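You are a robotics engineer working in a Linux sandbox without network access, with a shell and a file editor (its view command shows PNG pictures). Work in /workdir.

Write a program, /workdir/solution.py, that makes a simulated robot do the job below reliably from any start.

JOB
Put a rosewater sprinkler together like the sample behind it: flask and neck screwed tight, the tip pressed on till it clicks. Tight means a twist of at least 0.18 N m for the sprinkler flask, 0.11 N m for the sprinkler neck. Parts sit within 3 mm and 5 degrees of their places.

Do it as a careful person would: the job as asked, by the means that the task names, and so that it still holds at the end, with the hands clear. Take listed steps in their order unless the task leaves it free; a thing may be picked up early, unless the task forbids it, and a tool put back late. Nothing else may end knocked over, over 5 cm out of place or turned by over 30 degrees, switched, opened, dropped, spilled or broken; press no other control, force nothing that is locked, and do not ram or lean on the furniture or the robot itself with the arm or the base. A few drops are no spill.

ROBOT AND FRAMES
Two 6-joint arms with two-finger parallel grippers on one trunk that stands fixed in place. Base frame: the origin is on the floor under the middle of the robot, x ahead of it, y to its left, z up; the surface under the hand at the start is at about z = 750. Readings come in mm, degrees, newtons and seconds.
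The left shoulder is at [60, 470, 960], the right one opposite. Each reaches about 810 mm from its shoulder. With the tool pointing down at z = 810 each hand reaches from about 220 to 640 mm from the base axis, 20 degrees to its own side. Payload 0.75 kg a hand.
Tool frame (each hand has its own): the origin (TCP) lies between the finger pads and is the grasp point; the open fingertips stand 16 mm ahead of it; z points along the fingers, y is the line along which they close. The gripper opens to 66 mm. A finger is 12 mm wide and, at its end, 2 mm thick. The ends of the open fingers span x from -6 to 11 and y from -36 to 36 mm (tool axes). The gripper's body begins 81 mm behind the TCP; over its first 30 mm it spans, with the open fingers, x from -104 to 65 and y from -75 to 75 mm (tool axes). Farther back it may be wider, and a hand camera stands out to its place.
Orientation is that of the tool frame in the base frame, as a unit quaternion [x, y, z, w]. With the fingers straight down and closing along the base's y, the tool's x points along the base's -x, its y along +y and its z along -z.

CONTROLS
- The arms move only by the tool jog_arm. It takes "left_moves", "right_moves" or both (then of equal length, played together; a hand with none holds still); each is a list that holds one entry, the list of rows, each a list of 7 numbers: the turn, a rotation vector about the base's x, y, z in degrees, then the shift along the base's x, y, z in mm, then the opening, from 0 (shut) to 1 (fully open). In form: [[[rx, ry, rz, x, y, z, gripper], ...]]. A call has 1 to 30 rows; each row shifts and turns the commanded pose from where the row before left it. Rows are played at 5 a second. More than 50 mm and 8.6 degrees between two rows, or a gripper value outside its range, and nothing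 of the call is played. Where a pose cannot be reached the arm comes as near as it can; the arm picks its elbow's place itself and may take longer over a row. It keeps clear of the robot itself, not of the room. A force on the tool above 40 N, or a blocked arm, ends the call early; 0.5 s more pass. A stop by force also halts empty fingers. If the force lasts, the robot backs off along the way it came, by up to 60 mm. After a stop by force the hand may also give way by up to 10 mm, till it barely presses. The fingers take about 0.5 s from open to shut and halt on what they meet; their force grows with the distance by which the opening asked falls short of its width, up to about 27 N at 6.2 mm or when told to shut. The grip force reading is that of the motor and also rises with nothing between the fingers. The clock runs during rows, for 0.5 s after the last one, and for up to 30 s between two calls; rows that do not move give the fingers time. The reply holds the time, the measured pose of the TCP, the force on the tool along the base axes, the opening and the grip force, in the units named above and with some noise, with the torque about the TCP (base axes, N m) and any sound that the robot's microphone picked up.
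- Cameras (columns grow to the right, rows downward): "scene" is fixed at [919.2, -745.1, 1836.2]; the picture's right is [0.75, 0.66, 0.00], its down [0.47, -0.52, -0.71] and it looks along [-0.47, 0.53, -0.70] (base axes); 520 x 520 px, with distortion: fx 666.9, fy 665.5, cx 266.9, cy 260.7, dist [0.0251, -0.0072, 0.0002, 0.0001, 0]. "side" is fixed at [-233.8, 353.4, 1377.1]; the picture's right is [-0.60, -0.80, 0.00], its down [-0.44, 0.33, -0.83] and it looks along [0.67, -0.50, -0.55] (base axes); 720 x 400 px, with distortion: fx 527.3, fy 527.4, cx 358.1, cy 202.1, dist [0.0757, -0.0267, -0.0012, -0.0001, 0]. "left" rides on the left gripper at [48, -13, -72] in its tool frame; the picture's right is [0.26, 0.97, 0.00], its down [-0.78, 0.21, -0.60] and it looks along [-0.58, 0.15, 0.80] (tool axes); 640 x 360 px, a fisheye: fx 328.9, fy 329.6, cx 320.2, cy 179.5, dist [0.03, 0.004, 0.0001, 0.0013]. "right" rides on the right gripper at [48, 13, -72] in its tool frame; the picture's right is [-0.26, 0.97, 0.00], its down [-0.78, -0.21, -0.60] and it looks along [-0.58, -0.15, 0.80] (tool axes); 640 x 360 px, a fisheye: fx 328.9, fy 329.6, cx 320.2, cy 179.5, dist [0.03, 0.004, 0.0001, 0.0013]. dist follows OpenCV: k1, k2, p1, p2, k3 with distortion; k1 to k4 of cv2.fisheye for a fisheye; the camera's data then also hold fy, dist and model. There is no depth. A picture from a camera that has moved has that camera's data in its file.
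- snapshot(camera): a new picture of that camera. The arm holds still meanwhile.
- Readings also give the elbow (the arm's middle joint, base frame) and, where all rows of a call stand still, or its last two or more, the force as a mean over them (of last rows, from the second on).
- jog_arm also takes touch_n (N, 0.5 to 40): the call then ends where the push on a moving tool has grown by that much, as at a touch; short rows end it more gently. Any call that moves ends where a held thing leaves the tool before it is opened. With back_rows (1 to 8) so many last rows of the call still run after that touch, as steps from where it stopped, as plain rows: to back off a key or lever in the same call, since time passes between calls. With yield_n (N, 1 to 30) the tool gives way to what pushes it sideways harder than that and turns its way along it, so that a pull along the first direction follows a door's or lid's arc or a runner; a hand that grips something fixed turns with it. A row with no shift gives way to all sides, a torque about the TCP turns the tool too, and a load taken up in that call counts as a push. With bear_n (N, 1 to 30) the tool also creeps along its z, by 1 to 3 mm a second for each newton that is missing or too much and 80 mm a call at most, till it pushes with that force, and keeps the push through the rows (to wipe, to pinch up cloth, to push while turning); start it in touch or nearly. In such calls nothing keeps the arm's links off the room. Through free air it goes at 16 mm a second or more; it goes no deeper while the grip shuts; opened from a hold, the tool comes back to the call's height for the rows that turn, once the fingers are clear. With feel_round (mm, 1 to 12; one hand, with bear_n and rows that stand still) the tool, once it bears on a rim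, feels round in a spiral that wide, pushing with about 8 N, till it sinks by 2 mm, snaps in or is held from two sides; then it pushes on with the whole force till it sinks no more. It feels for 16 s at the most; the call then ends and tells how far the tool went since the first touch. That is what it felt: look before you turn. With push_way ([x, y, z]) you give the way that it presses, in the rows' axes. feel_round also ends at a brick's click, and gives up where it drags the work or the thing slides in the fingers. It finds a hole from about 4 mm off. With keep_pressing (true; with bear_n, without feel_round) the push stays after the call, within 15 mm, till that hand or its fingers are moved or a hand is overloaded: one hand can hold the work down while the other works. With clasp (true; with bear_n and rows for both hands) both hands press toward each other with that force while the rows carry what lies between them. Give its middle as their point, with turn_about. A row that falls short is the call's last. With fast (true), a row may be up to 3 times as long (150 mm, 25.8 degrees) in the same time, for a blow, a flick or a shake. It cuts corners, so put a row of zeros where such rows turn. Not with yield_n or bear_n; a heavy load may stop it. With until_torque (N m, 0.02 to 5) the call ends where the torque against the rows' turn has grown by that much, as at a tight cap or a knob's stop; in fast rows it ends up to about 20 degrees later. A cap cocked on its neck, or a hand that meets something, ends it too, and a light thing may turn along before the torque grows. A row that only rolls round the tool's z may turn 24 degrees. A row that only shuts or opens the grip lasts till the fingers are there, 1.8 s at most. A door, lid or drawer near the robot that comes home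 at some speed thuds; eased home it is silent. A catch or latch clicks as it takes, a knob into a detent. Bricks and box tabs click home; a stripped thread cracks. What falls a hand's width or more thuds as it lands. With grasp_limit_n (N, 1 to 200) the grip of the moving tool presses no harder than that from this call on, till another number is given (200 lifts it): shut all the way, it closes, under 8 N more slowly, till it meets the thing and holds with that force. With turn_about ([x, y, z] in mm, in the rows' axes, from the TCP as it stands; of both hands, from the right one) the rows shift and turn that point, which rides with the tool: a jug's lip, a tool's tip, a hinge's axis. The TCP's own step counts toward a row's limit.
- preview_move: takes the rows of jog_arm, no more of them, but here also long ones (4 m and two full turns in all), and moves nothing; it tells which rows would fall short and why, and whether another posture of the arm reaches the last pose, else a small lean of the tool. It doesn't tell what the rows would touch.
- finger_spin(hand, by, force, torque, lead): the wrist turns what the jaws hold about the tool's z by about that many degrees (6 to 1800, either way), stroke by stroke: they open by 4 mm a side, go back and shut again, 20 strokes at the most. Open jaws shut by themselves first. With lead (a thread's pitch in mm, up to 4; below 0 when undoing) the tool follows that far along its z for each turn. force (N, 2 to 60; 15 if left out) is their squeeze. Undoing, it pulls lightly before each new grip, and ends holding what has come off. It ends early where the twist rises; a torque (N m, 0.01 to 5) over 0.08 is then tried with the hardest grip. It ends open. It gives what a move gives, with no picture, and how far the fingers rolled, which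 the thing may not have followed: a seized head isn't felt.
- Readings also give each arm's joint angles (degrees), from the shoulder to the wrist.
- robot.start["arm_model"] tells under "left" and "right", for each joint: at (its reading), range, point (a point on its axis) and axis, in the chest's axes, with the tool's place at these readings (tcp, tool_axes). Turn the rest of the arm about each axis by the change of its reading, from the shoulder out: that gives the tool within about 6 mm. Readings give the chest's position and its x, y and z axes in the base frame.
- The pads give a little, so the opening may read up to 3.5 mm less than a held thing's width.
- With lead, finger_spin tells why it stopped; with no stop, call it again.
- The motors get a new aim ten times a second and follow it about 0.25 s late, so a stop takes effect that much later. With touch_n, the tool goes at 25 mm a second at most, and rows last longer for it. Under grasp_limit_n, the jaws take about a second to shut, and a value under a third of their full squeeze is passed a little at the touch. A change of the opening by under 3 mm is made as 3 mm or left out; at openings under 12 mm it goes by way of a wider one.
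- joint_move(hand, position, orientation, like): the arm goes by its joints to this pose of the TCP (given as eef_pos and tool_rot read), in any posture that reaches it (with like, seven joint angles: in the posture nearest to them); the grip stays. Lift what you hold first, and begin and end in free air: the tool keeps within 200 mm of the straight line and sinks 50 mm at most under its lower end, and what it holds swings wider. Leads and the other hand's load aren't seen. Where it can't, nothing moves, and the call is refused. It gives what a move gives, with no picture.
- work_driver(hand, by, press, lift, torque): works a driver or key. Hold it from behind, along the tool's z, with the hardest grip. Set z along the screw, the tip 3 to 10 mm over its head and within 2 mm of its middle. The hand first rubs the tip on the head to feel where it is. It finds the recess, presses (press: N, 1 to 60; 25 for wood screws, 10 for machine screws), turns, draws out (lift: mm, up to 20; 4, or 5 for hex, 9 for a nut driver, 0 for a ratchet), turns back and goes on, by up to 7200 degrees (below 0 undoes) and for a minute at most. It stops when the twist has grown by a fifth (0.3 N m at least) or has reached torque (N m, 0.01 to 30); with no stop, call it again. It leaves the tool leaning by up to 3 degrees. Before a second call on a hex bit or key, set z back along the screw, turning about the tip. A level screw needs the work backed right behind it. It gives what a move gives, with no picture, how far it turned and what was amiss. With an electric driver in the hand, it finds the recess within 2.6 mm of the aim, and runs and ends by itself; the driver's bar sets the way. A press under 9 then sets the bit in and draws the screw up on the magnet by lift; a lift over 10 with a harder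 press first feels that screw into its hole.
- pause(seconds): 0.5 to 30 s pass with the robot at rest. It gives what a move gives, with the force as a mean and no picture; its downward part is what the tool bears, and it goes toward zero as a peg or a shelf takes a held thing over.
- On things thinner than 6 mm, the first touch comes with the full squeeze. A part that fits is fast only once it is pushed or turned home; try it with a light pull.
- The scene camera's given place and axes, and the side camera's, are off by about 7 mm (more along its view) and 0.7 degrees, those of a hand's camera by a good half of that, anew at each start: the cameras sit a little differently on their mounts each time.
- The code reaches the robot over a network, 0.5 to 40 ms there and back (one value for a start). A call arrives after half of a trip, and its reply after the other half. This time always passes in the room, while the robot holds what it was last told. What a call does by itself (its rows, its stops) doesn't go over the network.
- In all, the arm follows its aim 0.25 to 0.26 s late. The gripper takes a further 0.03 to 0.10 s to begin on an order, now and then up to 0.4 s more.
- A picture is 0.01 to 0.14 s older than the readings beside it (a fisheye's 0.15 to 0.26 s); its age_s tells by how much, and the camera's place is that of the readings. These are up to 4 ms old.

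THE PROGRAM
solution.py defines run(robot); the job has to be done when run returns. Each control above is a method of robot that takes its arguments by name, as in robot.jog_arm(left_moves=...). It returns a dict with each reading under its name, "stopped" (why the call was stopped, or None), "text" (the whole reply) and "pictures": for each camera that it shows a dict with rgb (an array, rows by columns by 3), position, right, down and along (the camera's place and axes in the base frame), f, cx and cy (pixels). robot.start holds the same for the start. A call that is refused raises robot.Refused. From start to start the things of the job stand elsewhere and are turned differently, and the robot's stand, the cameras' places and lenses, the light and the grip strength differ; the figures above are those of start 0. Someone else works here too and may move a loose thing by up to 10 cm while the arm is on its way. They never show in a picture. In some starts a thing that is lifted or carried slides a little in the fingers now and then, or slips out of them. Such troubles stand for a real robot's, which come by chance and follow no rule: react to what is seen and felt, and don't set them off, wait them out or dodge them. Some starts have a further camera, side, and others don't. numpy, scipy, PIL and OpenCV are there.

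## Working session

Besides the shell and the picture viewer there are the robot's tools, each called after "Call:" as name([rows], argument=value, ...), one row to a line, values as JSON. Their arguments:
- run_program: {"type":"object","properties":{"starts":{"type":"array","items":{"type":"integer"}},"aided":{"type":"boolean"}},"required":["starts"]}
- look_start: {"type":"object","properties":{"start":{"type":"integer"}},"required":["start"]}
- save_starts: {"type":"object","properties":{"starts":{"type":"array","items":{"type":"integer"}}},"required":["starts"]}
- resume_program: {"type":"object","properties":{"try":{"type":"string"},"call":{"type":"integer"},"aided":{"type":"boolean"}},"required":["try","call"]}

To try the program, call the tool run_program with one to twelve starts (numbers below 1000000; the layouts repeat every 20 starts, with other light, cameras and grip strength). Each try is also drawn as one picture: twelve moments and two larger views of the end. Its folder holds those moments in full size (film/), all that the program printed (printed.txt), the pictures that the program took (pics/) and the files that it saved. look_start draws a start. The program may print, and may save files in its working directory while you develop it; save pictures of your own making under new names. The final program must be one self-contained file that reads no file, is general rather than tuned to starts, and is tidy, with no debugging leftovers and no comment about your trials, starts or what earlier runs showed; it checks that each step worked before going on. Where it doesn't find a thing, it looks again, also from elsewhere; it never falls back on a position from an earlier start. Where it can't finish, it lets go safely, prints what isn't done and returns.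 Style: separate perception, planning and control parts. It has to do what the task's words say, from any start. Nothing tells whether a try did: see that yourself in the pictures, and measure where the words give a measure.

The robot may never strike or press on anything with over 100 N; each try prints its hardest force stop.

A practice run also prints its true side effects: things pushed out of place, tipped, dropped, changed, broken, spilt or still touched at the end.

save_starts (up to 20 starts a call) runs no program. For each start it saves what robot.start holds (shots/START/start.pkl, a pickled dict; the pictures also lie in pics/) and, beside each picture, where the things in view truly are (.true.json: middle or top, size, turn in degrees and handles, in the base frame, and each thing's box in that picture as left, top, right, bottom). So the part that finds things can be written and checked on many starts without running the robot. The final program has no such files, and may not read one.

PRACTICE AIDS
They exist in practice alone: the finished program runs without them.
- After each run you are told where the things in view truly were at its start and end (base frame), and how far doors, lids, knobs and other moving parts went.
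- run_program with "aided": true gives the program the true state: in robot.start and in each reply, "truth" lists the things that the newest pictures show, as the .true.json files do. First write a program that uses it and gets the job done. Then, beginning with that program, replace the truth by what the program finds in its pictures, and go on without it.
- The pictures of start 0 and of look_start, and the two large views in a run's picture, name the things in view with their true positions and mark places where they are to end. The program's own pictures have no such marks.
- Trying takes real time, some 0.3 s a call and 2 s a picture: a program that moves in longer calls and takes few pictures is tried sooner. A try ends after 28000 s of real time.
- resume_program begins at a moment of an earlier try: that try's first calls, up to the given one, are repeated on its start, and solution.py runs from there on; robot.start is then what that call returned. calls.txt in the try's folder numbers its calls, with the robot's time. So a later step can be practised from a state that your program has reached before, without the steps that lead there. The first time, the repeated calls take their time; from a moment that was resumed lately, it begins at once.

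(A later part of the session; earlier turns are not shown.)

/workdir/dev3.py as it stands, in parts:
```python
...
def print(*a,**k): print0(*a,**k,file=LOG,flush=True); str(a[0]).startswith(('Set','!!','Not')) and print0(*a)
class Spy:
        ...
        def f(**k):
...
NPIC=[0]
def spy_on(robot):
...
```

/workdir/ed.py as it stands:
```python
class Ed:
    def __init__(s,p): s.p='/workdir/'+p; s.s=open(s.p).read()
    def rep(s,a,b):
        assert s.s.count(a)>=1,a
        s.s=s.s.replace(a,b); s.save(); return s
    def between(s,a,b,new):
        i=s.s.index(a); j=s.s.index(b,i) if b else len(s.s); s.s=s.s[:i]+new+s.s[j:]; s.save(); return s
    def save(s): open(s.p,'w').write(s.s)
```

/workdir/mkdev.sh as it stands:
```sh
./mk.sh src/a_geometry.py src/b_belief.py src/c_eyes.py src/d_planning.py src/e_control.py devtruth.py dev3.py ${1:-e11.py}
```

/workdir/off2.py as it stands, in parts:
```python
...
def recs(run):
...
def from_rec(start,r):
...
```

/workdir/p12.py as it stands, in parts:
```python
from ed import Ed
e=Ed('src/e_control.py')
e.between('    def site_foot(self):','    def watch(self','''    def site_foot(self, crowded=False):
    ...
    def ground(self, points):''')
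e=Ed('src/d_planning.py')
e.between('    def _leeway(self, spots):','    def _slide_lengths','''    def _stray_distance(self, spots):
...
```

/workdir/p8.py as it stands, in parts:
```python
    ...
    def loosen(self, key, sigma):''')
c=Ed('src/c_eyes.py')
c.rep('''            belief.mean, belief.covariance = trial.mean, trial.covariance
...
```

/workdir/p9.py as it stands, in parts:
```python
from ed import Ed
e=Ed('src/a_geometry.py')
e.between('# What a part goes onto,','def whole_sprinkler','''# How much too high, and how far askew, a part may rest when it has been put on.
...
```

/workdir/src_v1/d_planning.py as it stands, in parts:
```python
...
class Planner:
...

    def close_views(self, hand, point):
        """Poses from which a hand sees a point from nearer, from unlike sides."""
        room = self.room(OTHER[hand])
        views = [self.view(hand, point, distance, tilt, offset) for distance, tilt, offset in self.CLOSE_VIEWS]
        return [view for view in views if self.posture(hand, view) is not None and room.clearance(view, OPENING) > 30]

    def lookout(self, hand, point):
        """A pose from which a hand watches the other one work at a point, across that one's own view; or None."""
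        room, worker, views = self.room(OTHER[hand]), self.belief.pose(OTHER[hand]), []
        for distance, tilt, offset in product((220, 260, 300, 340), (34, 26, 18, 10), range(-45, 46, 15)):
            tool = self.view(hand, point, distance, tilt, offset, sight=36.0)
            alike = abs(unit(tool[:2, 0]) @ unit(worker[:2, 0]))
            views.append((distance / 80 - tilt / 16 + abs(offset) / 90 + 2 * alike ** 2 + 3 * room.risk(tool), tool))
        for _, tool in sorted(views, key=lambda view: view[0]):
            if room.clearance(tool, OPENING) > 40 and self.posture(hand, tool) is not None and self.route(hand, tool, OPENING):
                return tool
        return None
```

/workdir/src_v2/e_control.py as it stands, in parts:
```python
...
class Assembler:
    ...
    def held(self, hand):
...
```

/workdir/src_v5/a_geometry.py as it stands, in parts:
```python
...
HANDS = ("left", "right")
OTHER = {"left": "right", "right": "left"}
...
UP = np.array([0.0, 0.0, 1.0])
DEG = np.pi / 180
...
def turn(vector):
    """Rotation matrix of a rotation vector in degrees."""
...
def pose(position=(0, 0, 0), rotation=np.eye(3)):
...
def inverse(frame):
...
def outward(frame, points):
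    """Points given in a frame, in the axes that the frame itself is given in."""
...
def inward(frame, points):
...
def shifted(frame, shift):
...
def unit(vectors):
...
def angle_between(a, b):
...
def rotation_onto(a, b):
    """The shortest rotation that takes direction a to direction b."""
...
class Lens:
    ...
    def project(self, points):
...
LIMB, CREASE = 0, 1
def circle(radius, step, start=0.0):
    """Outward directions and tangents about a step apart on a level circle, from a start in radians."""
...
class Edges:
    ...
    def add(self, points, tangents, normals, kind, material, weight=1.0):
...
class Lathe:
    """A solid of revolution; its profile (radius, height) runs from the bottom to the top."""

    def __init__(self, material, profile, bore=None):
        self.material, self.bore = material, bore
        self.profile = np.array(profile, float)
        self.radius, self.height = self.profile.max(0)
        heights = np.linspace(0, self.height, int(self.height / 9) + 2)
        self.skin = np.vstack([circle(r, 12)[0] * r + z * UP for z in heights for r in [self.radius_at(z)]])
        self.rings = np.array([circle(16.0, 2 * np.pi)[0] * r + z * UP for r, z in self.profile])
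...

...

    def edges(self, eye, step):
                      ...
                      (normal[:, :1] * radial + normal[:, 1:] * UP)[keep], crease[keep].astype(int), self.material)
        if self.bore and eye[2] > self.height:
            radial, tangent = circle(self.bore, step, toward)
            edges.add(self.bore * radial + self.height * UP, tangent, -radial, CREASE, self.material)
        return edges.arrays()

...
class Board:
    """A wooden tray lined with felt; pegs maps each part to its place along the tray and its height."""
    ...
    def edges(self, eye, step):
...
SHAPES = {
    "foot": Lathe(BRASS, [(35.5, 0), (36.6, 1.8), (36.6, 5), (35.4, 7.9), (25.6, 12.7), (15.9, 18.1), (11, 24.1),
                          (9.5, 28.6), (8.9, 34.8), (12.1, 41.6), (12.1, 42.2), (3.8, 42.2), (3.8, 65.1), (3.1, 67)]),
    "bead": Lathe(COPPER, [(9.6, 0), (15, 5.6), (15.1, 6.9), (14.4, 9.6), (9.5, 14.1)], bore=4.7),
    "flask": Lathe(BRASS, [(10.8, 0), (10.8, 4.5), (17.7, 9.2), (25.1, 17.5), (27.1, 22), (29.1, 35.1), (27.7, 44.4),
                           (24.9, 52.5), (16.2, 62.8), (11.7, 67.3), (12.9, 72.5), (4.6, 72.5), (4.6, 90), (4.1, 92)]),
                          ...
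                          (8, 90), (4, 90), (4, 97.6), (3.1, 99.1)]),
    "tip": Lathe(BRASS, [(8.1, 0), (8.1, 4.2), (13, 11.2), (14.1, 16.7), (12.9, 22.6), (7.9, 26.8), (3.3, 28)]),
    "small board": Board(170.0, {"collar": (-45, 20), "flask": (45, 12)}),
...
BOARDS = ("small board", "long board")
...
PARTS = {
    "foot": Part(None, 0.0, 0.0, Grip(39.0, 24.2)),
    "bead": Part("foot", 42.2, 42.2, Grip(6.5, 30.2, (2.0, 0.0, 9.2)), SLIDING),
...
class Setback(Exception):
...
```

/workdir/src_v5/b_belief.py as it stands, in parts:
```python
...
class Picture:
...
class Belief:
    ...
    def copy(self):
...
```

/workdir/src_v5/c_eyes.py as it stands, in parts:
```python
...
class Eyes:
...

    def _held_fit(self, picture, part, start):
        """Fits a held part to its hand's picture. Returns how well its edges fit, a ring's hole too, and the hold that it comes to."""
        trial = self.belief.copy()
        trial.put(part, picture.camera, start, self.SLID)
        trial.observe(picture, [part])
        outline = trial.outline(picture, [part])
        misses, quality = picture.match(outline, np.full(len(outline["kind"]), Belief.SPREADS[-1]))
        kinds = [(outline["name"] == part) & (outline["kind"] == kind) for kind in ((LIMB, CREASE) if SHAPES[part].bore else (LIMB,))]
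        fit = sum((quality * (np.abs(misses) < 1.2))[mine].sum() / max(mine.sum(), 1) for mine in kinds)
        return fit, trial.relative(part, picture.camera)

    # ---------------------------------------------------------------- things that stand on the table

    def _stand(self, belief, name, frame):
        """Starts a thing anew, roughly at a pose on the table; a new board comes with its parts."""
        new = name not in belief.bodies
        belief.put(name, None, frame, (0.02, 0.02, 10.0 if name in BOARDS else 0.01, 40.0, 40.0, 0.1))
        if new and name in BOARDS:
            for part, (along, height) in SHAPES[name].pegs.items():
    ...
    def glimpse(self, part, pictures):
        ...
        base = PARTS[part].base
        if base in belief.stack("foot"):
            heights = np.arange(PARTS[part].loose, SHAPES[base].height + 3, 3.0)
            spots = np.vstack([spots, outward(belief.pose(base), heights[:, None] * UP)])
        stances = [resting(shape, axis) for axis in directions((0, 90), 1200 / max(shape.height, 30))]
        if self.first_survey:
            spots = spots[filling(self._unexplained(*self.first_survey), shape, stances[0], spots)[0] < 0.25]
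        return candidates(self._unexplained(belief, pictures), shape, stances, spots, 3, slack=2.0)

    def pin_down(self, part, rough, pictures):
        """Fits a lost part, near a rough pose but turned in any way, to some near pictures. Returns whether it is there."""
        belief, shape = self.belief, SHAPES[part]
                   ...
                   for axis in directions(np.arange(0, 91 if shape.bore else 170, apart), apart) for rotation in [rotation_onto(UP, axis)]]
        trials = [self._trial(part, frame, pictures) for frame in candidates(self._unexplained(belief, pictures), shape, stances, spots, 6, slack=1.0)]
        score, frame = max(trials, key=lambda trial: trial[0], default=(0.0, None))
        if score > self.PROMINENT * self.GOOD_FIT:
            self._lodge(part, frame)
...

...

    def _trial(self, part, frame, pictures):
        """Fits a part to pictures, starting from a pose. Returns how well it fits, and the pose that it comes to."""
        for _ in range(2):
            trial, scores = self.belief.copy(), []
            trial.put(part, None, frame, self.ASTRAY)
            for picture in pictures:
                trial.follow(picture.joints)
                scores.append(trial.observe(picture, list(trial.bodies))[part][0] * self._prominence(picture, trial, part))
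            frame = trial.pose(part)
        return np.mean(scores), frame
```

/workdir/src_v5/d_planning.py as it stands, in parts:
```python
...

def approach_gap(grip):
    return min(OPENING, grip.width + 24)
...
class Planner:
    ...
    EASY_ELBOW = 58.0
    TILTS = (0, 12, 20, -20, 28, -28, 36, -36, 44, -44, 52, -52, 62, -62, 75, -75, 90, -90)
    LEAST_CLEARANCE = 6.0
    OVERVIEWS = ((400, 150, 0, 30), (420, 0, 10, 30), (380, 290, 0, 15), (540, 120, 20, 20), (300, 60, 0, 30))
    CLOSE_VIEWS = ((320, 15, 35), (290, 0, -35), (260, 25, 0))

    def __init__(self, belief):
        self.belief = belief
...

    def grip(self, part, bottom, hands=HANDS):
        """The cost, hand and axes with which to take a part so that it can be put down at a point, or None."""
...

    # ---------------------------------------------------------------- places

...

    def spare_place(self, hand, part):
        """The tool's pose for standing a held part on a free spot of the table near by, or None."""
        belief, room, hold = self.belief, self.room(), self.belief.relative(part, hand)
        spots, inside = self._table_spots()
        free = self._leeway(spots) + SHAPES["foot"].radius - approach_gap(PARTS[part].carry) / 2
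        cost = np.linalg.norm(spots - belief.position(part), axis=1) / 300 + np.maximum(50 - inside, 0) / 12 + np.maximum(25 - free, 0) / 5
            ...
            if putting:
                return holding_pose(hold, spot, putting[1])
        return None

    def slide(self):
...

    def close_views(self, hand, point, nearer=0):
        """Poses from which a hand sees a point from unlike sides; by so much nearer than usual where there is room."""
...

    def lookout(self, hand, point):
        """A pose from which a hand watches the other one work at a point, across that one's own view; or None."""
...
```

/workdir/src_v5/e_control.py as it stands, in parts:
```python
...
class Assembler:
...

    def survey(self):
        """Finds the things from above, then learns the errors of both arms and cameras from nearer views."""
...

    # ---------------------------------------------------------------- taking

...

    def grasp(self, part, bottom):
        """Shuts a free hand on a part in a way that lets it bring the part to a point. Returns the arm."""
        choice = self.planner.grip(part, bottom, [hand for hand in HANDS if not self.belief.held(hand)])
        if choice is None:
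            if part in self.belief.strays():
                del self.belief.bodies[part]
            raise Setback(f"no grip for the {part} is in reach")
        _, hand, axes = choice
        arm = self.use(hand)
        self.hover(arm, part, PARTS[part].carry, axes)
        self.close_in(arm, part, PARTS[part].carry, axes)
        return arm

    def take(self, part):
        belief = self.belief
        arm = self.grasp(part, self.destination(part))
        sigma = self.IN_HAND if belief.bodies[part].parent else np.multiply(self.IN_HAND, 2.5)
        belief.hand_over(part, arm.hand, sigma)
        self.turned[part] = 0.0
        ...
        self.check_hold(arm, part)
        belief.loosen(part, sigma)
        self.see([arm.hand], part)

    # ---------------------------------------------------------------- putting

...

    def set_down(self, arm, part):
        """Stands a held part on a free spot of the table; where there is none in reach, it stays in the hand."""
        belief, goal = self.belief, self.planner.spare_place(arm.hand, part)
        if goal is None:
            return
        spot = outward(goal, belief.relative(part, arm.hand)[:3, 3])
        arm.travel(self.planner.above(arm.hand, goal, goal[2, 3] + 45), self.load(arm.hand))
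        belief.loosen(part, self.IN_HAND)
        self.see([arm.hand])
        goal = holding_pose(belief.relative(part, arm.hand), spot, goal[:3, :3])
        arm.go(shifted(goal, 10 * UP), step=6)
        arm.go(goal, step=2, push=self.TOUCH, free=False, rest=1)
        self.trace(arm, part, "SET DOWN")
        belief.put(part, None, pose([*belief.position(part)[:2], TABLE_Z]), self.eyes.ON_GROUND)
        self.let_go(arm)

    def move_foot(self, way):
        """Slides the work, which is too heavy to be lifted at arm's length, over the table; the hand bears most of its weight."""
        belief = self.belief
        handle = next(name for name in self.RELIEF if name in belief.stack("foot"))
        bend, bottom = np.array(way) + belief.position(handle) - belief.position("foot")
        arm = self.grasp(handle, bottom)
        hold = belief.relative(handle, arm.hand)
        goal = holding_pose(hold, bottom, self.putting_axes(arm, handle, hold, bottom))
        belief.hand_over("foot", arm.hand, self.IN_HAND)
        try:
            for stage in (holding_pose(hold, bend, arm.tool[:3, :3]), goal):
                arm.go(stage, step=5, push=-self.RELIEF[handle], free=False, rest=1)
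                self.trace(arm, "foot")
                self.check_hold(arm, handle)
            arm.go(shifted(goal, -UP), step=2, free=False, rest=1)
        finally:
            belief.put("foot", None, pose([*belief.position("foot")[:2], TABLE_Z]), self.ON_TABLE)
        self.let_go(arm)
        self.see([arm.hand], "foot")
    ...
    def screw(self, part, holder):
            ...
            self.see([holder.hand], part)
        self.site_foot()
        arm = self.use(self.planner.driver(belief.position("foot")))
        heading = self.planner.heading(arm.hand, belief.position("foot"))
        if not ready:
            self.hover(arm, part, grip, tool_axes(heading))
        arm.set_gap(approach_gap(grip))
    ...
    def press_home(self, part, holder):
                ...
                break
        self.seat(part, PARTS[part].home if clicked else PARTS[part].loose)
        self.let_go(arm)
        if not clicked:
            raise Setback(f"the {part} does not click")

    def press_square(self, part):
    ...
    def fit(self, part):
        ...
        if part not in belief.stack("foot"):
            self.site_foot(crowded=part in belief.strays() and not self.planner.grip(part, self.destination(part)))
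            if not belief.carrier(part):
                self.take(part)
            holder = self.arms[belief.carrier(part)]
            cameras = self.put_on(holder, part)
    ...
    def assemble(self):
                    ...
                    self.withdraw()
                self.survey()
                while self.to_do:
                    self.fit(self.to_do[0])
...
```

```bash
cd /workdir && export OMP_NUM_THREADS=1 && python - <<'E'
from ed import Ed
Ed('src/a_geometry.py').rep('''    """A solid of revolution; its profile (radius, height) runs from the bottom to the top."""

    def __init__(self, material, profile, bore=None):
        self.material, self.bore = material, bore
''','''    """A solid of revolution; its profile (radius, height) runs from the bottom to the top.

    A bore is the radius of a hole right through it, a socket that of a hole in its bottom alone.
    """

    def __init__(self, material, profile, bore=None, socket=None):
        self.material, self.bore, self.socket = material, bore, socket
''').rep('''        if self.bore and eye[2] > self.height:
            radial, tangent = circle(self.bore, step, toward)
            edges.add(self.bore * radial + self.height * UP, tangent, -radial, CREASE, self.material)
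''','''        for hole, height, facing in ((self.bore, self.height, eye[2] > self.height), (self.socket, 0.0, eye[2] < 0)):
            if hole and facing:
                radial, tangent = circle(hole, step, toward)
                edges.add(hole * radial + height * UP, tangent, -radial, CREASE, self.material)
''').rep("(7.9, 26.8), (3.3, 28)]),","(7.9, 26.8), (3.3, 28)], socket=4.1),")
e=Ed('src/c_eyes.py')
e.between('    def _held_fit(self','    # ---------------------------------------------------------------- things that stand','''    def _held_fit(self, picture, part, start):
        """Fits a held part to its hand's picture. Returns how well it fits, and the hold that it comes to."""
        trial = self.belief.copy()
        trial.put(part, picture.camera, start, self.SLID)
        trial.observe(picture, [part])
        return self._edge_fit(picture, trial, part), trial.relative(part, picture.camera)

    @staticmethod
    def _edge_fit(picture, belief, part):
        """How well a part's outline fits a picture; the edges around a hole that is in view add to it."""
        outline, shape = belief.outline(picture, [part]), SHAPES[part]
        if len(outline["kind"]) < 3:
            return 0.0
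        misses, quality = picture.match(outline, np.full(len(outline["kind"]), Belief.SPREADS[-1]))
        kinds = [(outline["name"] == part) & (outline["kind"] == kind) for kind in ((LIMB, CREASE) if shape.bore or shape.socket else (LIMB,))]
        return sum((quality * (np.abs(misses) < 1.2))[mine].sum() / max(mine.sum(), 1) for mine in kinds)

''')
e.between('    def _trial(self',None,'''    def _trial(self, part, frame, pictures):
        """Fits a part to pictures, starting from a pose. Returns how well it fits without sinking into the ground, and its pose."""
        for _ in range(2):
            trial, scores = self.belief.copy(), []
            trial.put(part, None, frame, self.ASTRAY)
            for picture in pictures:
                trial.follow(picture.joints)
                trial.observe(picture, list(trial.bodies))
                scores.append(self._edge_fit(picture, trial, part) * self._prominence(picture, trial, part))
            frame = trial.pose(part)
        points = outward(frame, SHAPES[part].rings)
        sunk = max(0.0, trial.ground(points).min() - points[..., 2].min())
        return np.mean(scores) / (1 + (sunk / 5) ** 2), frame
''')
E
python t41.py near
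```

```text
7 0 T  0   0 15s   0>  2 0.332 -1 |  45> 35 0.232 -2 |  45> 34 0.234 -2 | 135>134 0.197 +2 |  67> 64 0.184 +2 |  45> 34 0.238 -2
7 1 T  0   0 14s   0>  2 0.362 -1 |  45> 36 0.268 -2 |  90> 74 0.206 +2 |  45> 36 0.264 -2 |  67> 72 0.106 +2 | 135>142 0.122 -1
7 2 T 66  62 13s  67> 62 0.164 +1 | 112>110 0.112 -0 | 112>110 0.102 -1 |  67> 69 0.066 +1 | 112>109 0.109 -1 | 112>110 0.062 -0
7 3 T 66  66 12s  90> 74 0.362 -0 |  22> 31 0.161 -4 |  22> 17 0.137 -5 |  45> 35 0.112 -5 |  67> 66 0.426 -0 |  67> 63 0.107 +3
7 4 T158 158 16s  22> 19 0.144 -6 |  45> 39 0.137 -6 | 157>158 0.613 -1 |  22> 15 0.121 -6 |  45> 42 0.137 -6 |  22> 19 0.133 -6
7 5 T140 140 18s 135>140 0.316 +1 | 112>114 0.094 +1 |  67> 67 0.091 +2 |  45> 41 0.061 -1 |  45> 43 0.078 -2 |  45> 46 0.087 +1
8 0 T180 180 14s  22> 18 0.108 -7 | 157>180 0.589 -0 | 157>180 0.591 -0 |  22>  6 0.111 -6 |  45> 36 0.069 -2 |  45> 40 0.092 -7
8 1 T180 --- 1s 
9 0 T180 179 13s  22> 20 0.095 -7 |  22> 19 0.083 -7 |  45> 38 0.079 -7 |  22> 16 0.082 -7 |  45> 39 0.100 -3 | 157>179 0.497 -0
9 1 T 66  63 12s  67> 63 0.320 -1 |  22> 24 0.095 -6 |  45> 38 0.063 -6 |  45> 50 0.161 -3 | 112>110 0.184 -2 | 112>111 0.160 -2
9 2 T 66  64 9s  67> 64 0.300 +0 |  45> 45 0.104 -4 |  45> 49 0.168 -3 |  90> 83 0.104 +0 |   0>  7 0.098 -4 |  90> 87 0.170 -1
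9 3 T180 167 13s  22> 23 0.091 -7 |  45> 36 0.094 -6 |  45> 38 0.089 -7 | 157>167 0.300 -1 | 157>168 0.289 -1 |  22> 19 0.081 -7
9 4 T158 158 12s   0>  6 0.153 -5 |  45> 36 0.134 -6 | 157>158 0.559 -0 |  45> 33 0.115 -6 | 157>162 0.296 -0 |  45> 31 0.097 -6
9 5 T180 179 12s  22> 18 0.078 -7 | 157>179 0.578 -0 |  22> 14 0.062 -7 |  22> 24 0.066 -7 |  45> 37 0.080 -6 | 157>179 0.579 -0
10 0 T 76  76 15s  90> 76 0.430 -1 |  67> 76 0.428 -0 |  45> 45 0.088 -3 |  45> 37 0.085 -5 |  22> 15 0.109 -5 |  45> 46 0.174 -3
10 1 T 66  66 14s  67> 66 0.359 -0 |  22> 25 0.071 -6 |  45> 38 0.073 -5 |  67> 75 0.110 -0 |  22> 17 0.059 -6 | 112>101 0.186 -1
11 0 T 76  74 8s  22> 21 0.114 -6 |  67> 74 0.394 -0 |  67> 61 0.168 -3 | 135>132 0.261 -2 | 112>114 0.258 -2 | 135>137 0.215 -2
11 1 T 76  75 11s  22> 19 0.106 -5 |  67> 75 0.372 -0 |  45> 34 0.120 -5 | 112>110 0.171 -3 |  22> 17 0.062 -6 | 112>103 0.217 -2
11 2 T 76  77 7s  90> 77 0.185 -0 |  45> 41 0.055 -4 | 112>111 0.054 -2 | 112>118 0.041 -3 |  67> 64 0.102 -1 |  45> 38 0.028 -3
11 3 T158 158 13s 157>158 0.592 -0 |   0>  4 0.150 -5 |  90>102 0.127 -3 |  45> 44 0.126 -5 | 157>158 0.590 -0 | 112>111 0.189 -2
11 4 T180 179 12s   0>  7 0.131 -6 | 157>179 0.561 +0 |  45> 46 0.094 -6 |  45> 43 0.102 -6 | 157>166 0.321 -1 |  45> 41 0.112 -2
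11 5 T158 158 9s 157>158 0.407 +0 |  45> 42 0.130 -5 |  90> 93 0.182 +2 | 135>140 0.166 -1 |  45> 43 0.126 -4 | 157>158 0.413 +0
12 0 T 76  72 7s  67> 72 0.422 +0 |  90> 82 0.401 -0 |  22> 16 0.155 -4 |  22> 24 0.134 -5 |  45> 38 0.150 -4 | 112>109 0.325 -0
12 1 T 66  65 8s  90> 73 0.351 +0 |  22> 21 0.127 -6 |  22> 22 0.118 -6 |  67> 65 0.381 -0 |  90> 88 0.181 -0 | 112>117 0.160 -1
```

```bash
cd /workdir && export OMP_NUM_THREADS=1 && python - <<'E'
from ed import Ed
e=Ed('src/c_eyes.py')
e.rep('''        trials = [self._trial(part, frame, pictures) for frame in candidates(self._unexplained(belief, pictures), shape, stances, spots, 6, slack=1.0)]
        score, frame = max(trials, key=lambda trial: trial[0], default=(0.0, None))
''','''        starts = candidates(self._unexplained(belief, pictures), shape, stances, spots, 10, slack=1.0)
        score, frame = max((self._trial(part, start, pictures) for start in starts), key=lambda trial: trial[0], default=(0.0, None))
''')
e.between('        if base in belief.stack("foot"):\n            rests.append','    def _trial(','''        if base in belief.stack("foot"):
            rests += [(base, height * UP, self.ON_PEG) for height in (PARTS[part].loose, PARTS[part].home)]
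        misses = [np.linalg.norm(outward(belief.pose(parent), point) - frame[:3, 3]) for parent, point, _ in rests]
        parent, point, sigma = rests[np.argmin(misses)]
        if min(misses) < 4 and angle_between(frame[:3, 2], UP) < 10:
            belief.put(part, parent, pose(point), sigma)
        else:
            belief.put(part, None, frame, (3.0, 3.0, 0.01, 1.5, 1.5, 1.5))

''')
p=Ed('src/d_planning.py')
p.rep('''def approach_gap(grip):''','''def footing(part, hold):
    """The frame (tool axes) of the ground on which a part, held so, can be set most upright without the gripper touching it."""
    shape, axis = SHAPES[part], hold[:3, 2]
    for lean in np.arange(0, angle_between(axis, -UP) + 1, 2.0):
        level = pose(rotation=rotation_onto(UP, turn(unit(np.cross(axis, -UP)) * lean) @ axis))
        points = inward(level, outward(hold, shape.rings))
        ground = level @ pose([*points.mean((0, 1))[:2], points[..., 2].min()])
        if Gripper.lowest(Gripper.BODY, inverse(ground)) > Board.felt_z + 9 and angle_between(ground[:3, 2], -UP) < 50:
            break
    return ground


def approach_gap(grip):''')
p.rep('''    TILTS = (0, 12, 20, -20, 28, -28, 36, -36, 44, -44, 52, -52, 62, -62, 75, -75, 90, -90)
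''','''    TILTS = (0, 12, *(side * tilt for tilt in (20, 28, 36, 44, 52, 62, 75, 90, 105, 120, 135, 150, 165) for side in (1, -1)))
''')
p.rep('''    CLOSE_VIEWS = ((320, 15, 35), (290, 0, -35), (260, 25, 0))
''','''    CLOSE_VIEWS = ((320, 15, 35), (290, 0, -35), (260, 25, 0))
    NEAR_VIEWS = ((15, (70, 40)), (15, (0, 20, -20)), (15, (-70, -40)), (-15, (0, 60, -60)))
''')
p.between('    def grip(self, part, bottom','    # ---------------------------------------------------------------- places','''    def grip(self, part, bottom=None):
        """The cost, hand and axes with which a free hand takes a part, so that it can put it down at a point if one is given; or None."""
        belief, room, best = self.belief, self.room(), None
        lean = angle_between(belief.pose(part)[:3, 2], UP)
        for tilt, hand in product(self.TILTS, HANDS):
            cost = abs(tilt) / 20 + (0.7 if tilt and PARTS[part].thread else 0.0)
            if (best and best[0] < cost) or abs(abs(tilt) - lean) > 46 or belief.held(hand):
                continue
            if bottom is not None and (abs(tilt) > 90 or self.reach(hand, bottom) > 595 + 205 * np.sin(abs(tilt) * DEG)):
                continue
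            taking = self.taking(hand, part, tilt, room)
            if taking and bottom is not None:
                putting = self.putting(hand, part, inverse(grasp_pose(PARTS[part].carry, np.eye(4), tool_axes(0, tilt))), bottom, room)
                taking = putting and (taking[0] + putting[0], taking[1])
            if taking and (best is None or cost + taking[0] < best[0]):
                best = cost + taking[0], hand, taking[1]
        return best

''')
p.between('    def spare_place(self','        spots, inside = self._table_spots()\n        free = self._leeway(spots) + SHAPES','''    def spare_place(self, hand, part):
        """A free spot of the table near by, and the tool's axes, for setting a held part down as upright as may be; or None."""
        belief, room, hold = self.belief, self.room(), footing(part, self.belief.relative(part, hand))
''')
p.rep('''                return holding_pose(hold, spot, putting[1])
        return None
''','''                return spot, putting[1]
        return None
''')
p.between('    def close_views(self','    def lookout(self','''    def close_views(self, hand, point):
        """Poses from which a hand sees the things around a point from unlike sides."""
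        room, views = self.room(OTHER[hand]), []
        for distance, tilt, offset in self.CLOSE_VIEWS:
            views += islice(self._free(hand, (self.view(hand, point, distance + more, tilt, offset) for more in range(0, 101, 25)), room), 1)
        return views

    def near_views(self, hand, part):
        """Poses from which a hand sees one part from unlike sides, each as near as there is room for."""
        room, views, height = self.room(OTHER[hand]), [], SHAPES[part].height
        middle = outward(self.belief.pose(part), height / 2 * UP)
        for tilt, offsets in self.NEAR_VIEWS:
            tools = (self.view(hand, middle, distance, tilt, offset) for distance in np.arange(120 + height, 360, 18) for offset in offsets)
            views += islice(self._free(hand, tools, room), 1)
        return views

''')
c=Ed('src/e_control.py')
c.between('    def survey(self):','    # ---------------------------------------------------------------- taking','''    def survey(self, suspects):
        """Finds the things from above, then learns the errors of both arms and cameras from nearer views.

        Parts that are lost, lie about or are suspect are then sought one by one.
        """
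        eyes, belief, pictures = self.eyes, self.belief, []
        for views in (slice(2), slice(2, None)):
            for hand in HANDS:
                arm = self.use(hand)
                for view in self.planner.overviews(hand)[views]:
                    if views.stop or eyes.missing - {"sample"}:
                        pictures += self.look_from(arm, [view])
        if eyes.missing - {"sample"}:
            raise Setback("not found: " + ", ".join(eyes.missing))
        self.planner.mark_area()
        for hand, board in zip(HANDS[::-1], BOARDS[::-1]):
            between = (2 * belief.position(board) + belief.position("foot")) / 3
            pictures += self.look_from(self.use(hand), self.planner.close_views(hand, between))
        for part in self.to_do:
            if not belief.carrier(part) and eyes.unconfirmed(part, pictures):
                belief.bodies.pop(part, None)
        if not eyes.moved:
            eyes.refit(pictures)
        if self.planner.table_edge == np.inf:
            self.planner.table_edge = eyes.table_edge(self.planner.area[:, 0].min())
        for part in self.to_do:
            if part in (*belief.strays(), *suspects) and part in belief.bodies and not belief.carrier(part):
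                self.examine(part, belief.pose(part))
            if part not in belief.bodies and not any(self.examine(part, rough) for rough in eyes.glimpse(part, pictures)):
                raise Setback(f"the {part} is not found")
        eyes.first_survey = eyes.first_survey or (belief.copy(), pictures)

    def look_from(self, arm, views):
        pictures = []
        for view in views:
            arm.travel(view, self.load(arm.hand))
            pictures.append(self.eyes.look(arm.hand))
        return pictures

    def examine(self, part, rough):
        """Looks from near by at the place where a part seems to be. Returns whether it is there."""
        self.belief.put(part, None, rough, self.eyes.ASTRAY)
        arm = self.use(self.planner.nearer_hand(rough[:3, 3]))
        pictures = self.look_from(arm, self.planner.near_views(arm.hand, part))
        del self.belief.bodies[part]
        return bool(pictures) and self.eyes.pin_down(part, rough, pictures)

''')
c.between('    def grasp(self, part, bottom):','        belief.hand_over(part, arm.hand, sigma)','''    def grasp(self, part, bottom):
        """Shuts a free hand on a part, in a way that lets it bring the part to a point if one is given. Returns the arm."""
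        choice = self.planner.grip(part, bottom)
        if choice is None:
            raise Setback(f"no grip for the {part} is in reach")
        _, hand, axes = choice
        arm = self.use(hand)
        self.hover(arm, part, PARTS[part].carry, axes)
        self.close_in(arm, part, PARTS[part].carry, axes)
        return arm

    def take(self, part, bottom=None):
        """Lifts a part off its peg or the ground. Returns the arm."""
        belief = self.belief
        arm = self.grasp(part, bottom)
        sigma = self.IN_HAND if belief.bodies[part].parent else np.multiply(self.IN_HAND, 2.5)
''')
c.rep('''        belief.loosen(part, sigma)
        self.see([arm.hand], part)
''','''        belief.loosen(part, sigma)
        self.see([arm.hand], part)
        return arm
''')
c.between('    def set_down(self','    def move_foot(self','''    def set_down(self, arm, part):
        """Sets a held part on a free spot of the table, as upright as may be; where there is none in reach, it stays in the hand."""
        belief, place = self.belief, self.planner.spare_place(arm.hand, part)
        if place is None:
            return

        def over(height):
            return shifted(holding_pose(footing(part, belief.relative(part, arm.hand)), *place), height * UP)

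        arm.travel(self.planner.above(arm.hand, over(0), over(45)[2, 3]), self.load(arm.hand))
        belief.loosen(part, self.IN_HAND)
        self.see([arm.hand])
        arm.go(over(10), step=6)
        arm.go(over(0), step=2, push=self.TOUCH, free=False, rest=1)
        self.trace(arm, part, "SET DOWN")
        belief.put(part, None, belief.pose(part), self.eyes.ASTRAY)
        self.let_go(arm)

    def stand_up(self, part):
        """Turns a stray part over, in as many goes as it takes, till it can be brought to its place.

        The tip is nearly round and easily misjudged, so it has to stand upright for that.
        """
        belief, planner = self.belief, self.planner
        for _ in range(self.MOST_REPEATS):
            if part not in belief.strays() or (planner.grip(part, self.destination(part)) and (part != "tip" or self.lean(part) < 10)):
                return
            if not planner.grip(part):
                self.site_foot(crowded=True)
            self.set_down(self.take(part), part)
            if not belief.carrier(part) and not self.examine(part, belief.pose(part)):
                raise Setback(f"the {part} has not stayed where it was set down")

''')
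c.rep('''        self.seat(part, PARTS[part].home if clicked else PARTS[part].loose)
        self.let_go(arm)
        if not clicked:
            raise''','''        self.seat(part, PARTS[part].home if clicked else PARTS[part].loose)
        self.let_go(arm)
        if not clicked:
            self.belief.hand_over(part, None, self.eyes.ASTRAY)
            raise''')
c.rep('''            self.site_foot(crowded=part in belief.strays() and not self.planner.grip(part, self.destination(part)))
            if not belief.carrier(part):
                self.take(part)
''','''            self.site_foot()
            self.stand_up(part)
            if not belief.carrier(part):
                self.take(part, self.destination(part))
''')
c.rep("                self.survey()\n","                self.survey(suspects=self.to_do[:1] if max(setbacks.values(), default=0) > 1 else [])\n")
E
grep -n "grip(\|spare_place\|look_closer\|\.find(" src/*.py
```

```text
src/d_planning.py:266:    def grip(self, part, bottom=None):
src/d_planning.py:316:    def spare_place(self, hand, part):
src/e_control.py:275:        choice = self.planner.grip(part, bottom)
src/e_control.py:324:        belief, place = self.belief, self.planner.spare_place(arm.hand, part)
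src/e_control.py:347:            if part not in belief.strays() or (planner.grip(part, self.destination(part)) and (part != "tip" or self.lean(part) < 10)):
src/e_control.py:349:            if not planner.grip(part):
```

```bash
cd /workdir && python - <<'E'
from ed import Ed
Ed('dev3.py').between("    for nm in('survey'","    return R\n","""    for nm in('survey','take','move_foot','put_on','screw','press_home','withdraw','set_down','stand_up'):
        def wrap(nm,f):
            def g(s,*a,**k): print('==',nm,*[getattr(x,'hand',x) for x in a],'#%d'%(len(R.log)-1)); return f(s,*a,**k)
            return g
        setattr(Assembler,nm,wrap(nm,getattr(Assembler,nm)))
    ex0=Assembler.examine
    def ex(s,part,rough):
        t=time.time(); n=NPIC[0]; r=ex0(s,part,rough); B=s.belief; T=R.T.get(part,{})
        print('!! examine',part,r and (outward(B.pose(part),SHAPES[part].height/2*UP).round().tolist(),round(s.lean(part)),B.bodies[part].parent),'T',T.get('centre'),T.get('tilt'),'%dpics #%d'%(NPIC[0]-n,len(R.log)-1)); return r
    Assembler.examine=ex
""")
E
cat > e26.py <<'E'
def run(robot):
    """practice: lets a part fall from a small height in random ways and stands it up again"""
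    R=spy_on(robot); A=R.A=Assembler(R); rng=np.random.default_rng(int(abs(robot.start['left_eef_pos'][0])*10)); B=A.belief; P=A.planner; E=A.eyes
    rec=[]; look1=Eyes.look
    def look(s,c):
        p=look1(s,c); p.rgb=R.rgb; return p
    Eyes.look=look; p0=Eyes.pin_down
    def state(): return {k:v for k,v in vars(B.copy()).items() if k not in('chains','bodies')},{n:(b.parent,b.place) for n,b in B.bodies.items()}
    def keep(pics): return [dict(camera=p.camera,joints=p.joints,gaps=p.gaps,rgb=p.rgb) for p in pics]
    def pin(s,part,rough,pics):
        rec.append(('pin',part,state(),keep(pics),R.T[part],rough)); return p0(s,part,rough,pics)
    Eyes.pin_down=pin
    try:
        for arm in A.arms.values(): arm.jump(arm.home)
        A.survey([]); A.site_foot(); A.destination=lambda part: B.position('foot')+{'tip':236,'flask':60,'neck':144}[part]*UP
        for cyc,part in enumerate(CYCLE):
            g=PARTS[part].carry
            arm=A.take(part); hand=arm.hand
            spots,inside=P._table_spots(); free=P._leeway(spots)+36.6
            ok=(inside>30)&(free>20)&(P.reach(hand,spots)<600)&(np.linalg.norm(spots-B.position('foot'),axis=1)>75); goal=None
            for s in list(rng.permutation(spots[ok]))[:60]:
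                for _ in range(6):
                    ax=tool_axes(P.heading(hand,s)+rng.uniform(-100,100),rng.choice([-35,35]))
                    t=pose(s+(g.height+rng.uniform(6,14))*UP-ax@g.seat,ax)
                    if P._strain(hand,t,40,P.room(),52,(part,)) is not None and P.route(hand,shifted(t,40*UP),28,A.load(hand)): goal=t; break
                if goal is not None: break
            if goal is None: print('!! no spot'); break
            arm.travel(shifted(goal,40*UP),A.load(hand)); arm.go(goal,step=6,rest=1); arm.set_gap(66); arm.go(shifted(arm.tool,60*UP),rest=2)
            del B.bodies[part]; print('!! dropped',part)
            for k in range(4):
                try: A.withdraw(); A.survey([]); A.stand_up(part); break
                except Setback as e: print('Setback',e)
            print('!! stood',R.T[part]['tilt'])
    except Exception: print('!!',traceback.format_exc())
    finally: pickle.dump(R.log,open('log.pkl','wb')); pickle.dump(rec,open('rec.pkl','wb'))
CYCLE=['tip']*3
E
./mkdev.sh e26.py
```

```text
(no output)
```

Call:
run_program(starts=[7,9,13], aided=true)

```text
start 7: the program ran to its end; ended at 1031 s after 400 calls; force stops 0; side effects: none; picture: runs/058_start7/film.png
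truly, at the start (base frame, mm): sprinkler foot middle [410.0, 49.0, 783.0], turned 68.0 degrees; copper bead middle [347.0, -108.0, 777.0], turned 93.0 degrees; green petal collar middle [324.0, 192.0, 775.0], turned 98.0 degrees; sprinkler flask middle [312.0, 281.0, 808.0], turned 98.0 degrees; sprinkler neck middle [350.0, -168.0, 811.0], turned 93.0 degrees; pierced sprinkler tip middle [344.0, -48.0, 776.0], turned 93.0 degrees; long peg board middle [347.0, -108.0, 764.0], turned -87.0 degrees; small peg board middle [318.0, 237.0, 764.0], turned -82.0 degrees; sample sprinkler middle [518.0, 255.0, 879.0], turned 94.0 degrees; water jug middle [350.0, -400.0, 855.0], turned -70.0 degrees; sample sign middle [547.0, 79.0, 769.0], turned -111.0 degrees
truly, at the end (base frame, mm): sprinkler foot middle [314.0, 71.0, 783.0], turned 102.0 degrees; copper bead middle [347.0, -108.0, 777.0], turned 93.0 degrees; green petal collar middle [324.0, 192.0, 775.0], turned 98.0 degrees; sprinkler flask middle [312.0, 281.0, 808.0], turned 98.0 degrees; sprinkler neck middle [350.0, -168.0, 811.0], turned 93.0 degrees; pierced sprinkler tip middle [394.0, 41.0, 764.0], turned 107.0 degrees; sample sign middle [547.0, 79.0, 769.0], turned -111.0 degrees; long peg board middle [347.0, -108.0, 764.0], turned -87.0 degrees; small peg board middle [318.0, 237.0, 764.0], turned -82.0 degrees; sample sprinkler middle [518.0, 255.0, 879.0], turned 94.0 degrees; water jug middle [350.0, -400.0, 855.0], turned -70.0 degrees; white paper wrapper middle [671.0, 222.0, 751.0], its own corners [[675.0, 197.0, 750.0], [694.0, 233.0, 750.0], [667.0, 247.0, 750.0], [649.0, 212.0, 750.0]], 100% lying open; red and green broom middle [715.0, -71.0, 774.0], turned 16.0 degrees
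!! dropped tip
!! examine tip ([403.0, 26.0, 763.0], 65, None) T [406.0, 25.0, 763.0] 66 3pics #105
!! examine tip ([423.0, 16.0, 764.0], 63, None) T [423.0, 16.0, 764.0] 0 2pics #139
!! examine tip ([392.0, 53.0, 763.0], 67, None) T [395.0, 52.0, 763.0] 66 3pics #173
!! examine tip ([392.0, 45.0, 764.0], 0, None) T [397.0, 45.0, 764.0] 0 3pics #205
!! stood 0
!! dropped tip
!! examine tip ([451.0, 41.0, 762.0], 63, None) T [454.0, 41.0, 763.0] 66 2pics #261
!! examine tip ([395.0, 31.0, 764.0], 0, None) T [398.0, 32.0, 764.0] 0 4pics #300
!! stood 0
!! dropped tip
!! examine tip ([392.0, 46.0, 763.0], 70, None) T [396.0, 45.0, 763.0] 66 4pics #363
!! examine tip ([390.0, 42.0, 764.0], 0, None) T [394.0, 41.0, 764.0] 0 4pics #400
!! stood 0

start 9: the program ran to its end; ended at 107 s after 35 calls; force stops 0; side effects: none; picture: runs/058_start9/film.png
truly, at the start (base frame, mm): sprinkler foot middle [402.0, 141.0, 783.0], turned 70.0 degrees; copper bead middle [401.0, -61.0, 777.0], turned 81.0 degrees; green petal collar middle [391.0, 270.0, 775.0], turned 92.0 degrees; sprinkler flask middle [389.0, 360.0, 808.0], turned 92.0 degrees; sprinkler neck middle [391.0, -120.0, 811.0], turned 81.0 degrees; pierced sprinkler tip middle [410.0, -1.0, 776.0], turned 81.0 degrees; long peg board middle [401.0, -61.0, 764.0], turned -99.0 degrees; water jug middle [350.0, -300.0, 855.0], turned -70.0 degrees; sample sprinkler middle [573.0, 327.0, 879.0], turned 113.0 degrees; small peg board middle [390.0, 315.0, 764.0], turned -88.0 degrees; sample sign middle [526.0, 193.0, 769.0], turned -104.0 degrees; red and green broom middle [715.0, 29.0, 774.0], turned 16.0 degrees; white paper wrapper middle [671.0, 322.0, 751.0], its own corners [[675.0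, 297.0, 750.0], [694.0, 333.0, 750.0], [667.0, 347.0, 750.0], [649.0, 312.0, 750.0]], 100% lying open; black oil bottle middle [563.0, 616.0, 772.0], turned 58.0 degrees; lid middle [521.0, 643.0, 772.0], turned 58.0 degrees
truly, at the end (base frame, mm): sprinkler foot middle [303.0, 134.0, 783.0], turned 73.0 degrees; copper bead middle [401.0, -61.0, 777.0], turned 81.0 degrees; green petal collar middle [391.0, 270.0, 775.0], turned 92.0 degrees; sprinkler flask middle [389.0, 360.0, 808.0], turned 92.0 degrees; sprinkler neck middle [391.0, -120.0, 811.0], turned 81.0 degrees; pierced sprinkler tip middle [410.0, -1.0, 776.0], turned 81.0 degrees; sample sign middle [526.0, 193.0, 769.0], turned -104.0 degrees; small peg board middle [390.0, 315.0, 764.0], turned -88.0 degrees; long peg board middle [401.0, -61.0, 764.0], turned -99.0 degrees; sample sprinkler middle [573.0, 327.0, 879.0], turned 113.0 degrees; water jug middle [350.0, -300.0, 855.0], turned -70.0 degrees; white paper wrapper middle [671.0, 322.0, 751.0], its own corners [[675.0, 297.0, 750.0], [694.0, 333.0, 750.0], [667.0, 347.0, 750.0], [649.0, 312.0, 750.0]], 100% lying open; red and green broom middle [715.0, 29.0, 774.0], turned 16.0 degrees
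!! Traceback (most recent call last):
  File "solution.py", line 2254, in run
    A.survey([]); A.site_foot(); A.destination=lambda part: B.position('foot')+{'tip':236,'flask':60,'neck':144}[part]*UP
                  ~~~~~~~~~~~^^
  File "solution.py", line 1933, in site_foot
    self.move_foot(way)
    ~~~~~~~~~~~~~~^^^^^
  File "solution.py", line 2230, in g
    def g(s,*a,**k): print('==',nm,*[getattr(x,'hand',x) for x in a],'#%d'%(len(R.log)-1)); return f(s,*a,**k)
                                                                                                   ~^^^^^^^^^^
  File "solution.py", line 1912, in move_foot
    arm = self.grasp(handle, bottom)
  File "solution.py", line 1832, in grasp
    self.hover(arm, part, PARTS[part].carry, axes)
    ~~~~~~~~~~^^^^^^^^^^^^^^^^^^^^^^^^^^^^^^^^^^^^
  File "solution.py", line 1811, in hover
    self.see([arm.hand], part)
    ~~~~~~~~^^^^^^^^^^^^^^^^^^
  File "solution.py", line 1747, in see
    raise Setback(f"the {name} is not where it was")
<run_path>.Setback: the foot is not where it was

start 13: the program ran to its end; ended at 989 s after 375 calls; force stops 0; side effects: none; picture: runs/058_start13/film.png
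truly, at the start (base frame, mm): sprinkler foot middle [365.0, 139.0, 783.0], turned 121.0 degrees; copper bead middle [398.0, -83.0, 777.0], turned 81.0 degrees; green petal collar middle [371.0, 277.0, 775.0], turned 111.0 degrees; sprinkler flask middle [339.0, 361.0, 808.0], turned 111.0 degrees; sprinkler neck middle [388.0, -143.0, 811.0], turned 81.0 degrees; pierced sprinkler tip middle [407.0, -24.0, 776.0], turned 81.0 degrees; long peg board middle [398.0, -83.0, 764.0], turned -99.0 degrees; small peg board middle [355.0, 319.0, 764.0], turned -69.0 degrees; water jug middle [350.0, -300.0, 855.0], turned -70.0 degrees; sample sprinkler middle [592.0, 309.0, 879.0], turned 93.0 degrees; sample sign middle [487.0, 206.0, 769.0], turned -72.0 degrees; white paper wrapper middle [671.0, 322.0, 751.0], its own corners [[675.0, 297.0, 750.0], [694.0, 332.0, 750.0], [667.0, 347.0, 750.0], [649.0, 311.0, 750.0]], 100% lying open; red and green broom middle [715.0, 29.0, 774.0], turned 16.0 degrees
truly, at the end (base frame, mm): sprinkler foot middle [327.0, 70.0, 783.0], turned 112.0 degrees; copper bead middle [398.0, -83.0, 777.0], turned 81.0 degrees; green petal collar middle [371.0, 277.0, 775.0], turned 111.0 degrees; sprinkler flask middle [339.0, 361.0, 808.0], turned 111.0 degrees; sprinkler neck middle [388.0, -143.0, 811.0], turned 81.0 degrees; pierced sprinkler tip middle [384.0, 158.0, 764.0], turned 74.0 degrees; sample sign middle [487.0, 206.0, 769.0], turned -72.0 degrees; small peg board middle [355.0, 319.0, 764.0], turned -69.0 degrees; long peg board middle [398.0, -83.0, 764.0], turned -99.0 degrees; sample sprinkler middle [592.0, 309.0, 879.0], turned 93.0 degrees; water jug middle [350.0, -300.0, 855.0], turned -70.0 degrees; white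 paper wrapper middle [671.0, 322.0, 751.0], its own corners [[675.0, 297.0, 750.0], [694.0, 332.0, 750.0], [667.0, 347.0, 750.0], [649.0, 311.0, 750.0]], 100% lying open; red and green broom middle [715.0, 29.0, 774.0], turned 16.0 degrees
!! dropped tip
!! examine tip ([329.0, -32.0, 763.0], 66, None) T [331.0, -33.0, 763.0] 66 4pics #125
!! examine tip ([286.0, -46.0, 764.0], 0, None) T [288.0, -48.0, 764.0] 0 4pics #166
!! stood 0
!! dropped tip
!! examine tip ([334.0, -53.0, 763.0], 76, None) T [336.0, -55.0, 763.0] 76 4pics #236
!! examine tip ([379.0, 165.0, 764.0], 0, None) T [383.0, 161.0, 764.0] 0 4pics #276
!! stood 0
!! dropped tip
!! examine tip ([315.0, 199.0, 763.0], 76, None) T [319.0, 197.0, 763.0] 76 4pics #340
!! examine tip ([381.0, 162.0, 764.0], 0, None) T [384.0, 158.0, 764.0] 0 4pics #375
!! stood 0
```

```bash
cd /workdir && export OMP_NUM_THREADS=1 && cat > t42.py <<'E'
from off2 import *
from tools import save,grid
import sys
t0=Eyes._trial
def tr(s,part,frame,pics):
    sc,f=t0(s,part,frame,pics); low=outward(f,SHAPES[part].rings.reshape(-1,3))[:,2].min()-s.belief.ground(f[:3,3])
    out.append('%3.0f>%3.0f %.3f %+.0f'%(angle_between(frame[:3,2],UP),angle_between(f[:3,2],UP),sc,low)); return sc,f
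Eyes._trial=tr
ims=[]
for a in sys.argv[1:]:
    run,k=a.split(':'); st,rec=recs(run); r=rec[int(k)]; A,B,P,pics=from_rec(st,r); row=[]; out=[]
    for p,raw in zip(pics,r[3]):
        T=B.copy(); T.follow(p.joints); T.observe(p,list(T.bodies)); cam=T.camera_frame(p)[0]; c=inward(cam,outward(r[5],SHAPES[r[1]].height/2*UP)); uv=p.lens.project(c); print(np.linalg.norm(c).round())
        row.append(cv2.resize(cv2.getRectSubPix(raw['rgb'],(100,100),tuple(map(float,uv))),None,fx=2.4,fy=2.4,interpolation=cv2.INTER_CUBIC))
    ims+=row+[row[0]*0]*(4-len(row)); A.eyes.pin_down(r[1],r[5],pics); print(r[4]['tilt'],' | '.join(out))
save('a',grid(ims,4))
E
python t42.py 058_start7:1 058_start7:3
```

```text
144.0
172.0
0  22> 18 0.212 -3 |  67> 63 0.291 +0 |  45> 37 0.209 -3 |  45> 39 0.213 -3 |  22>  1 0.288 -1 | 135>139 0.163 -0 |  22>  3 0.256 -1 | 135>134 0.211 +2 | 157>154 0.256 +3 |  67> 62 0.117 +2
154.0
155.0
151.0
0  22> 19 0.269 -3 |  22> 21 0.266 -3 |  45> 35 0.277 -2 |  22>  4 0.291 -1 |  67> 62 0.252 +1 |  90>100 0.108 -1 |  67> 61 0.261 +1 |  90> 81 0.157 +3 | 135>141 0.091 -2 | 157>159 0.253 +3
```

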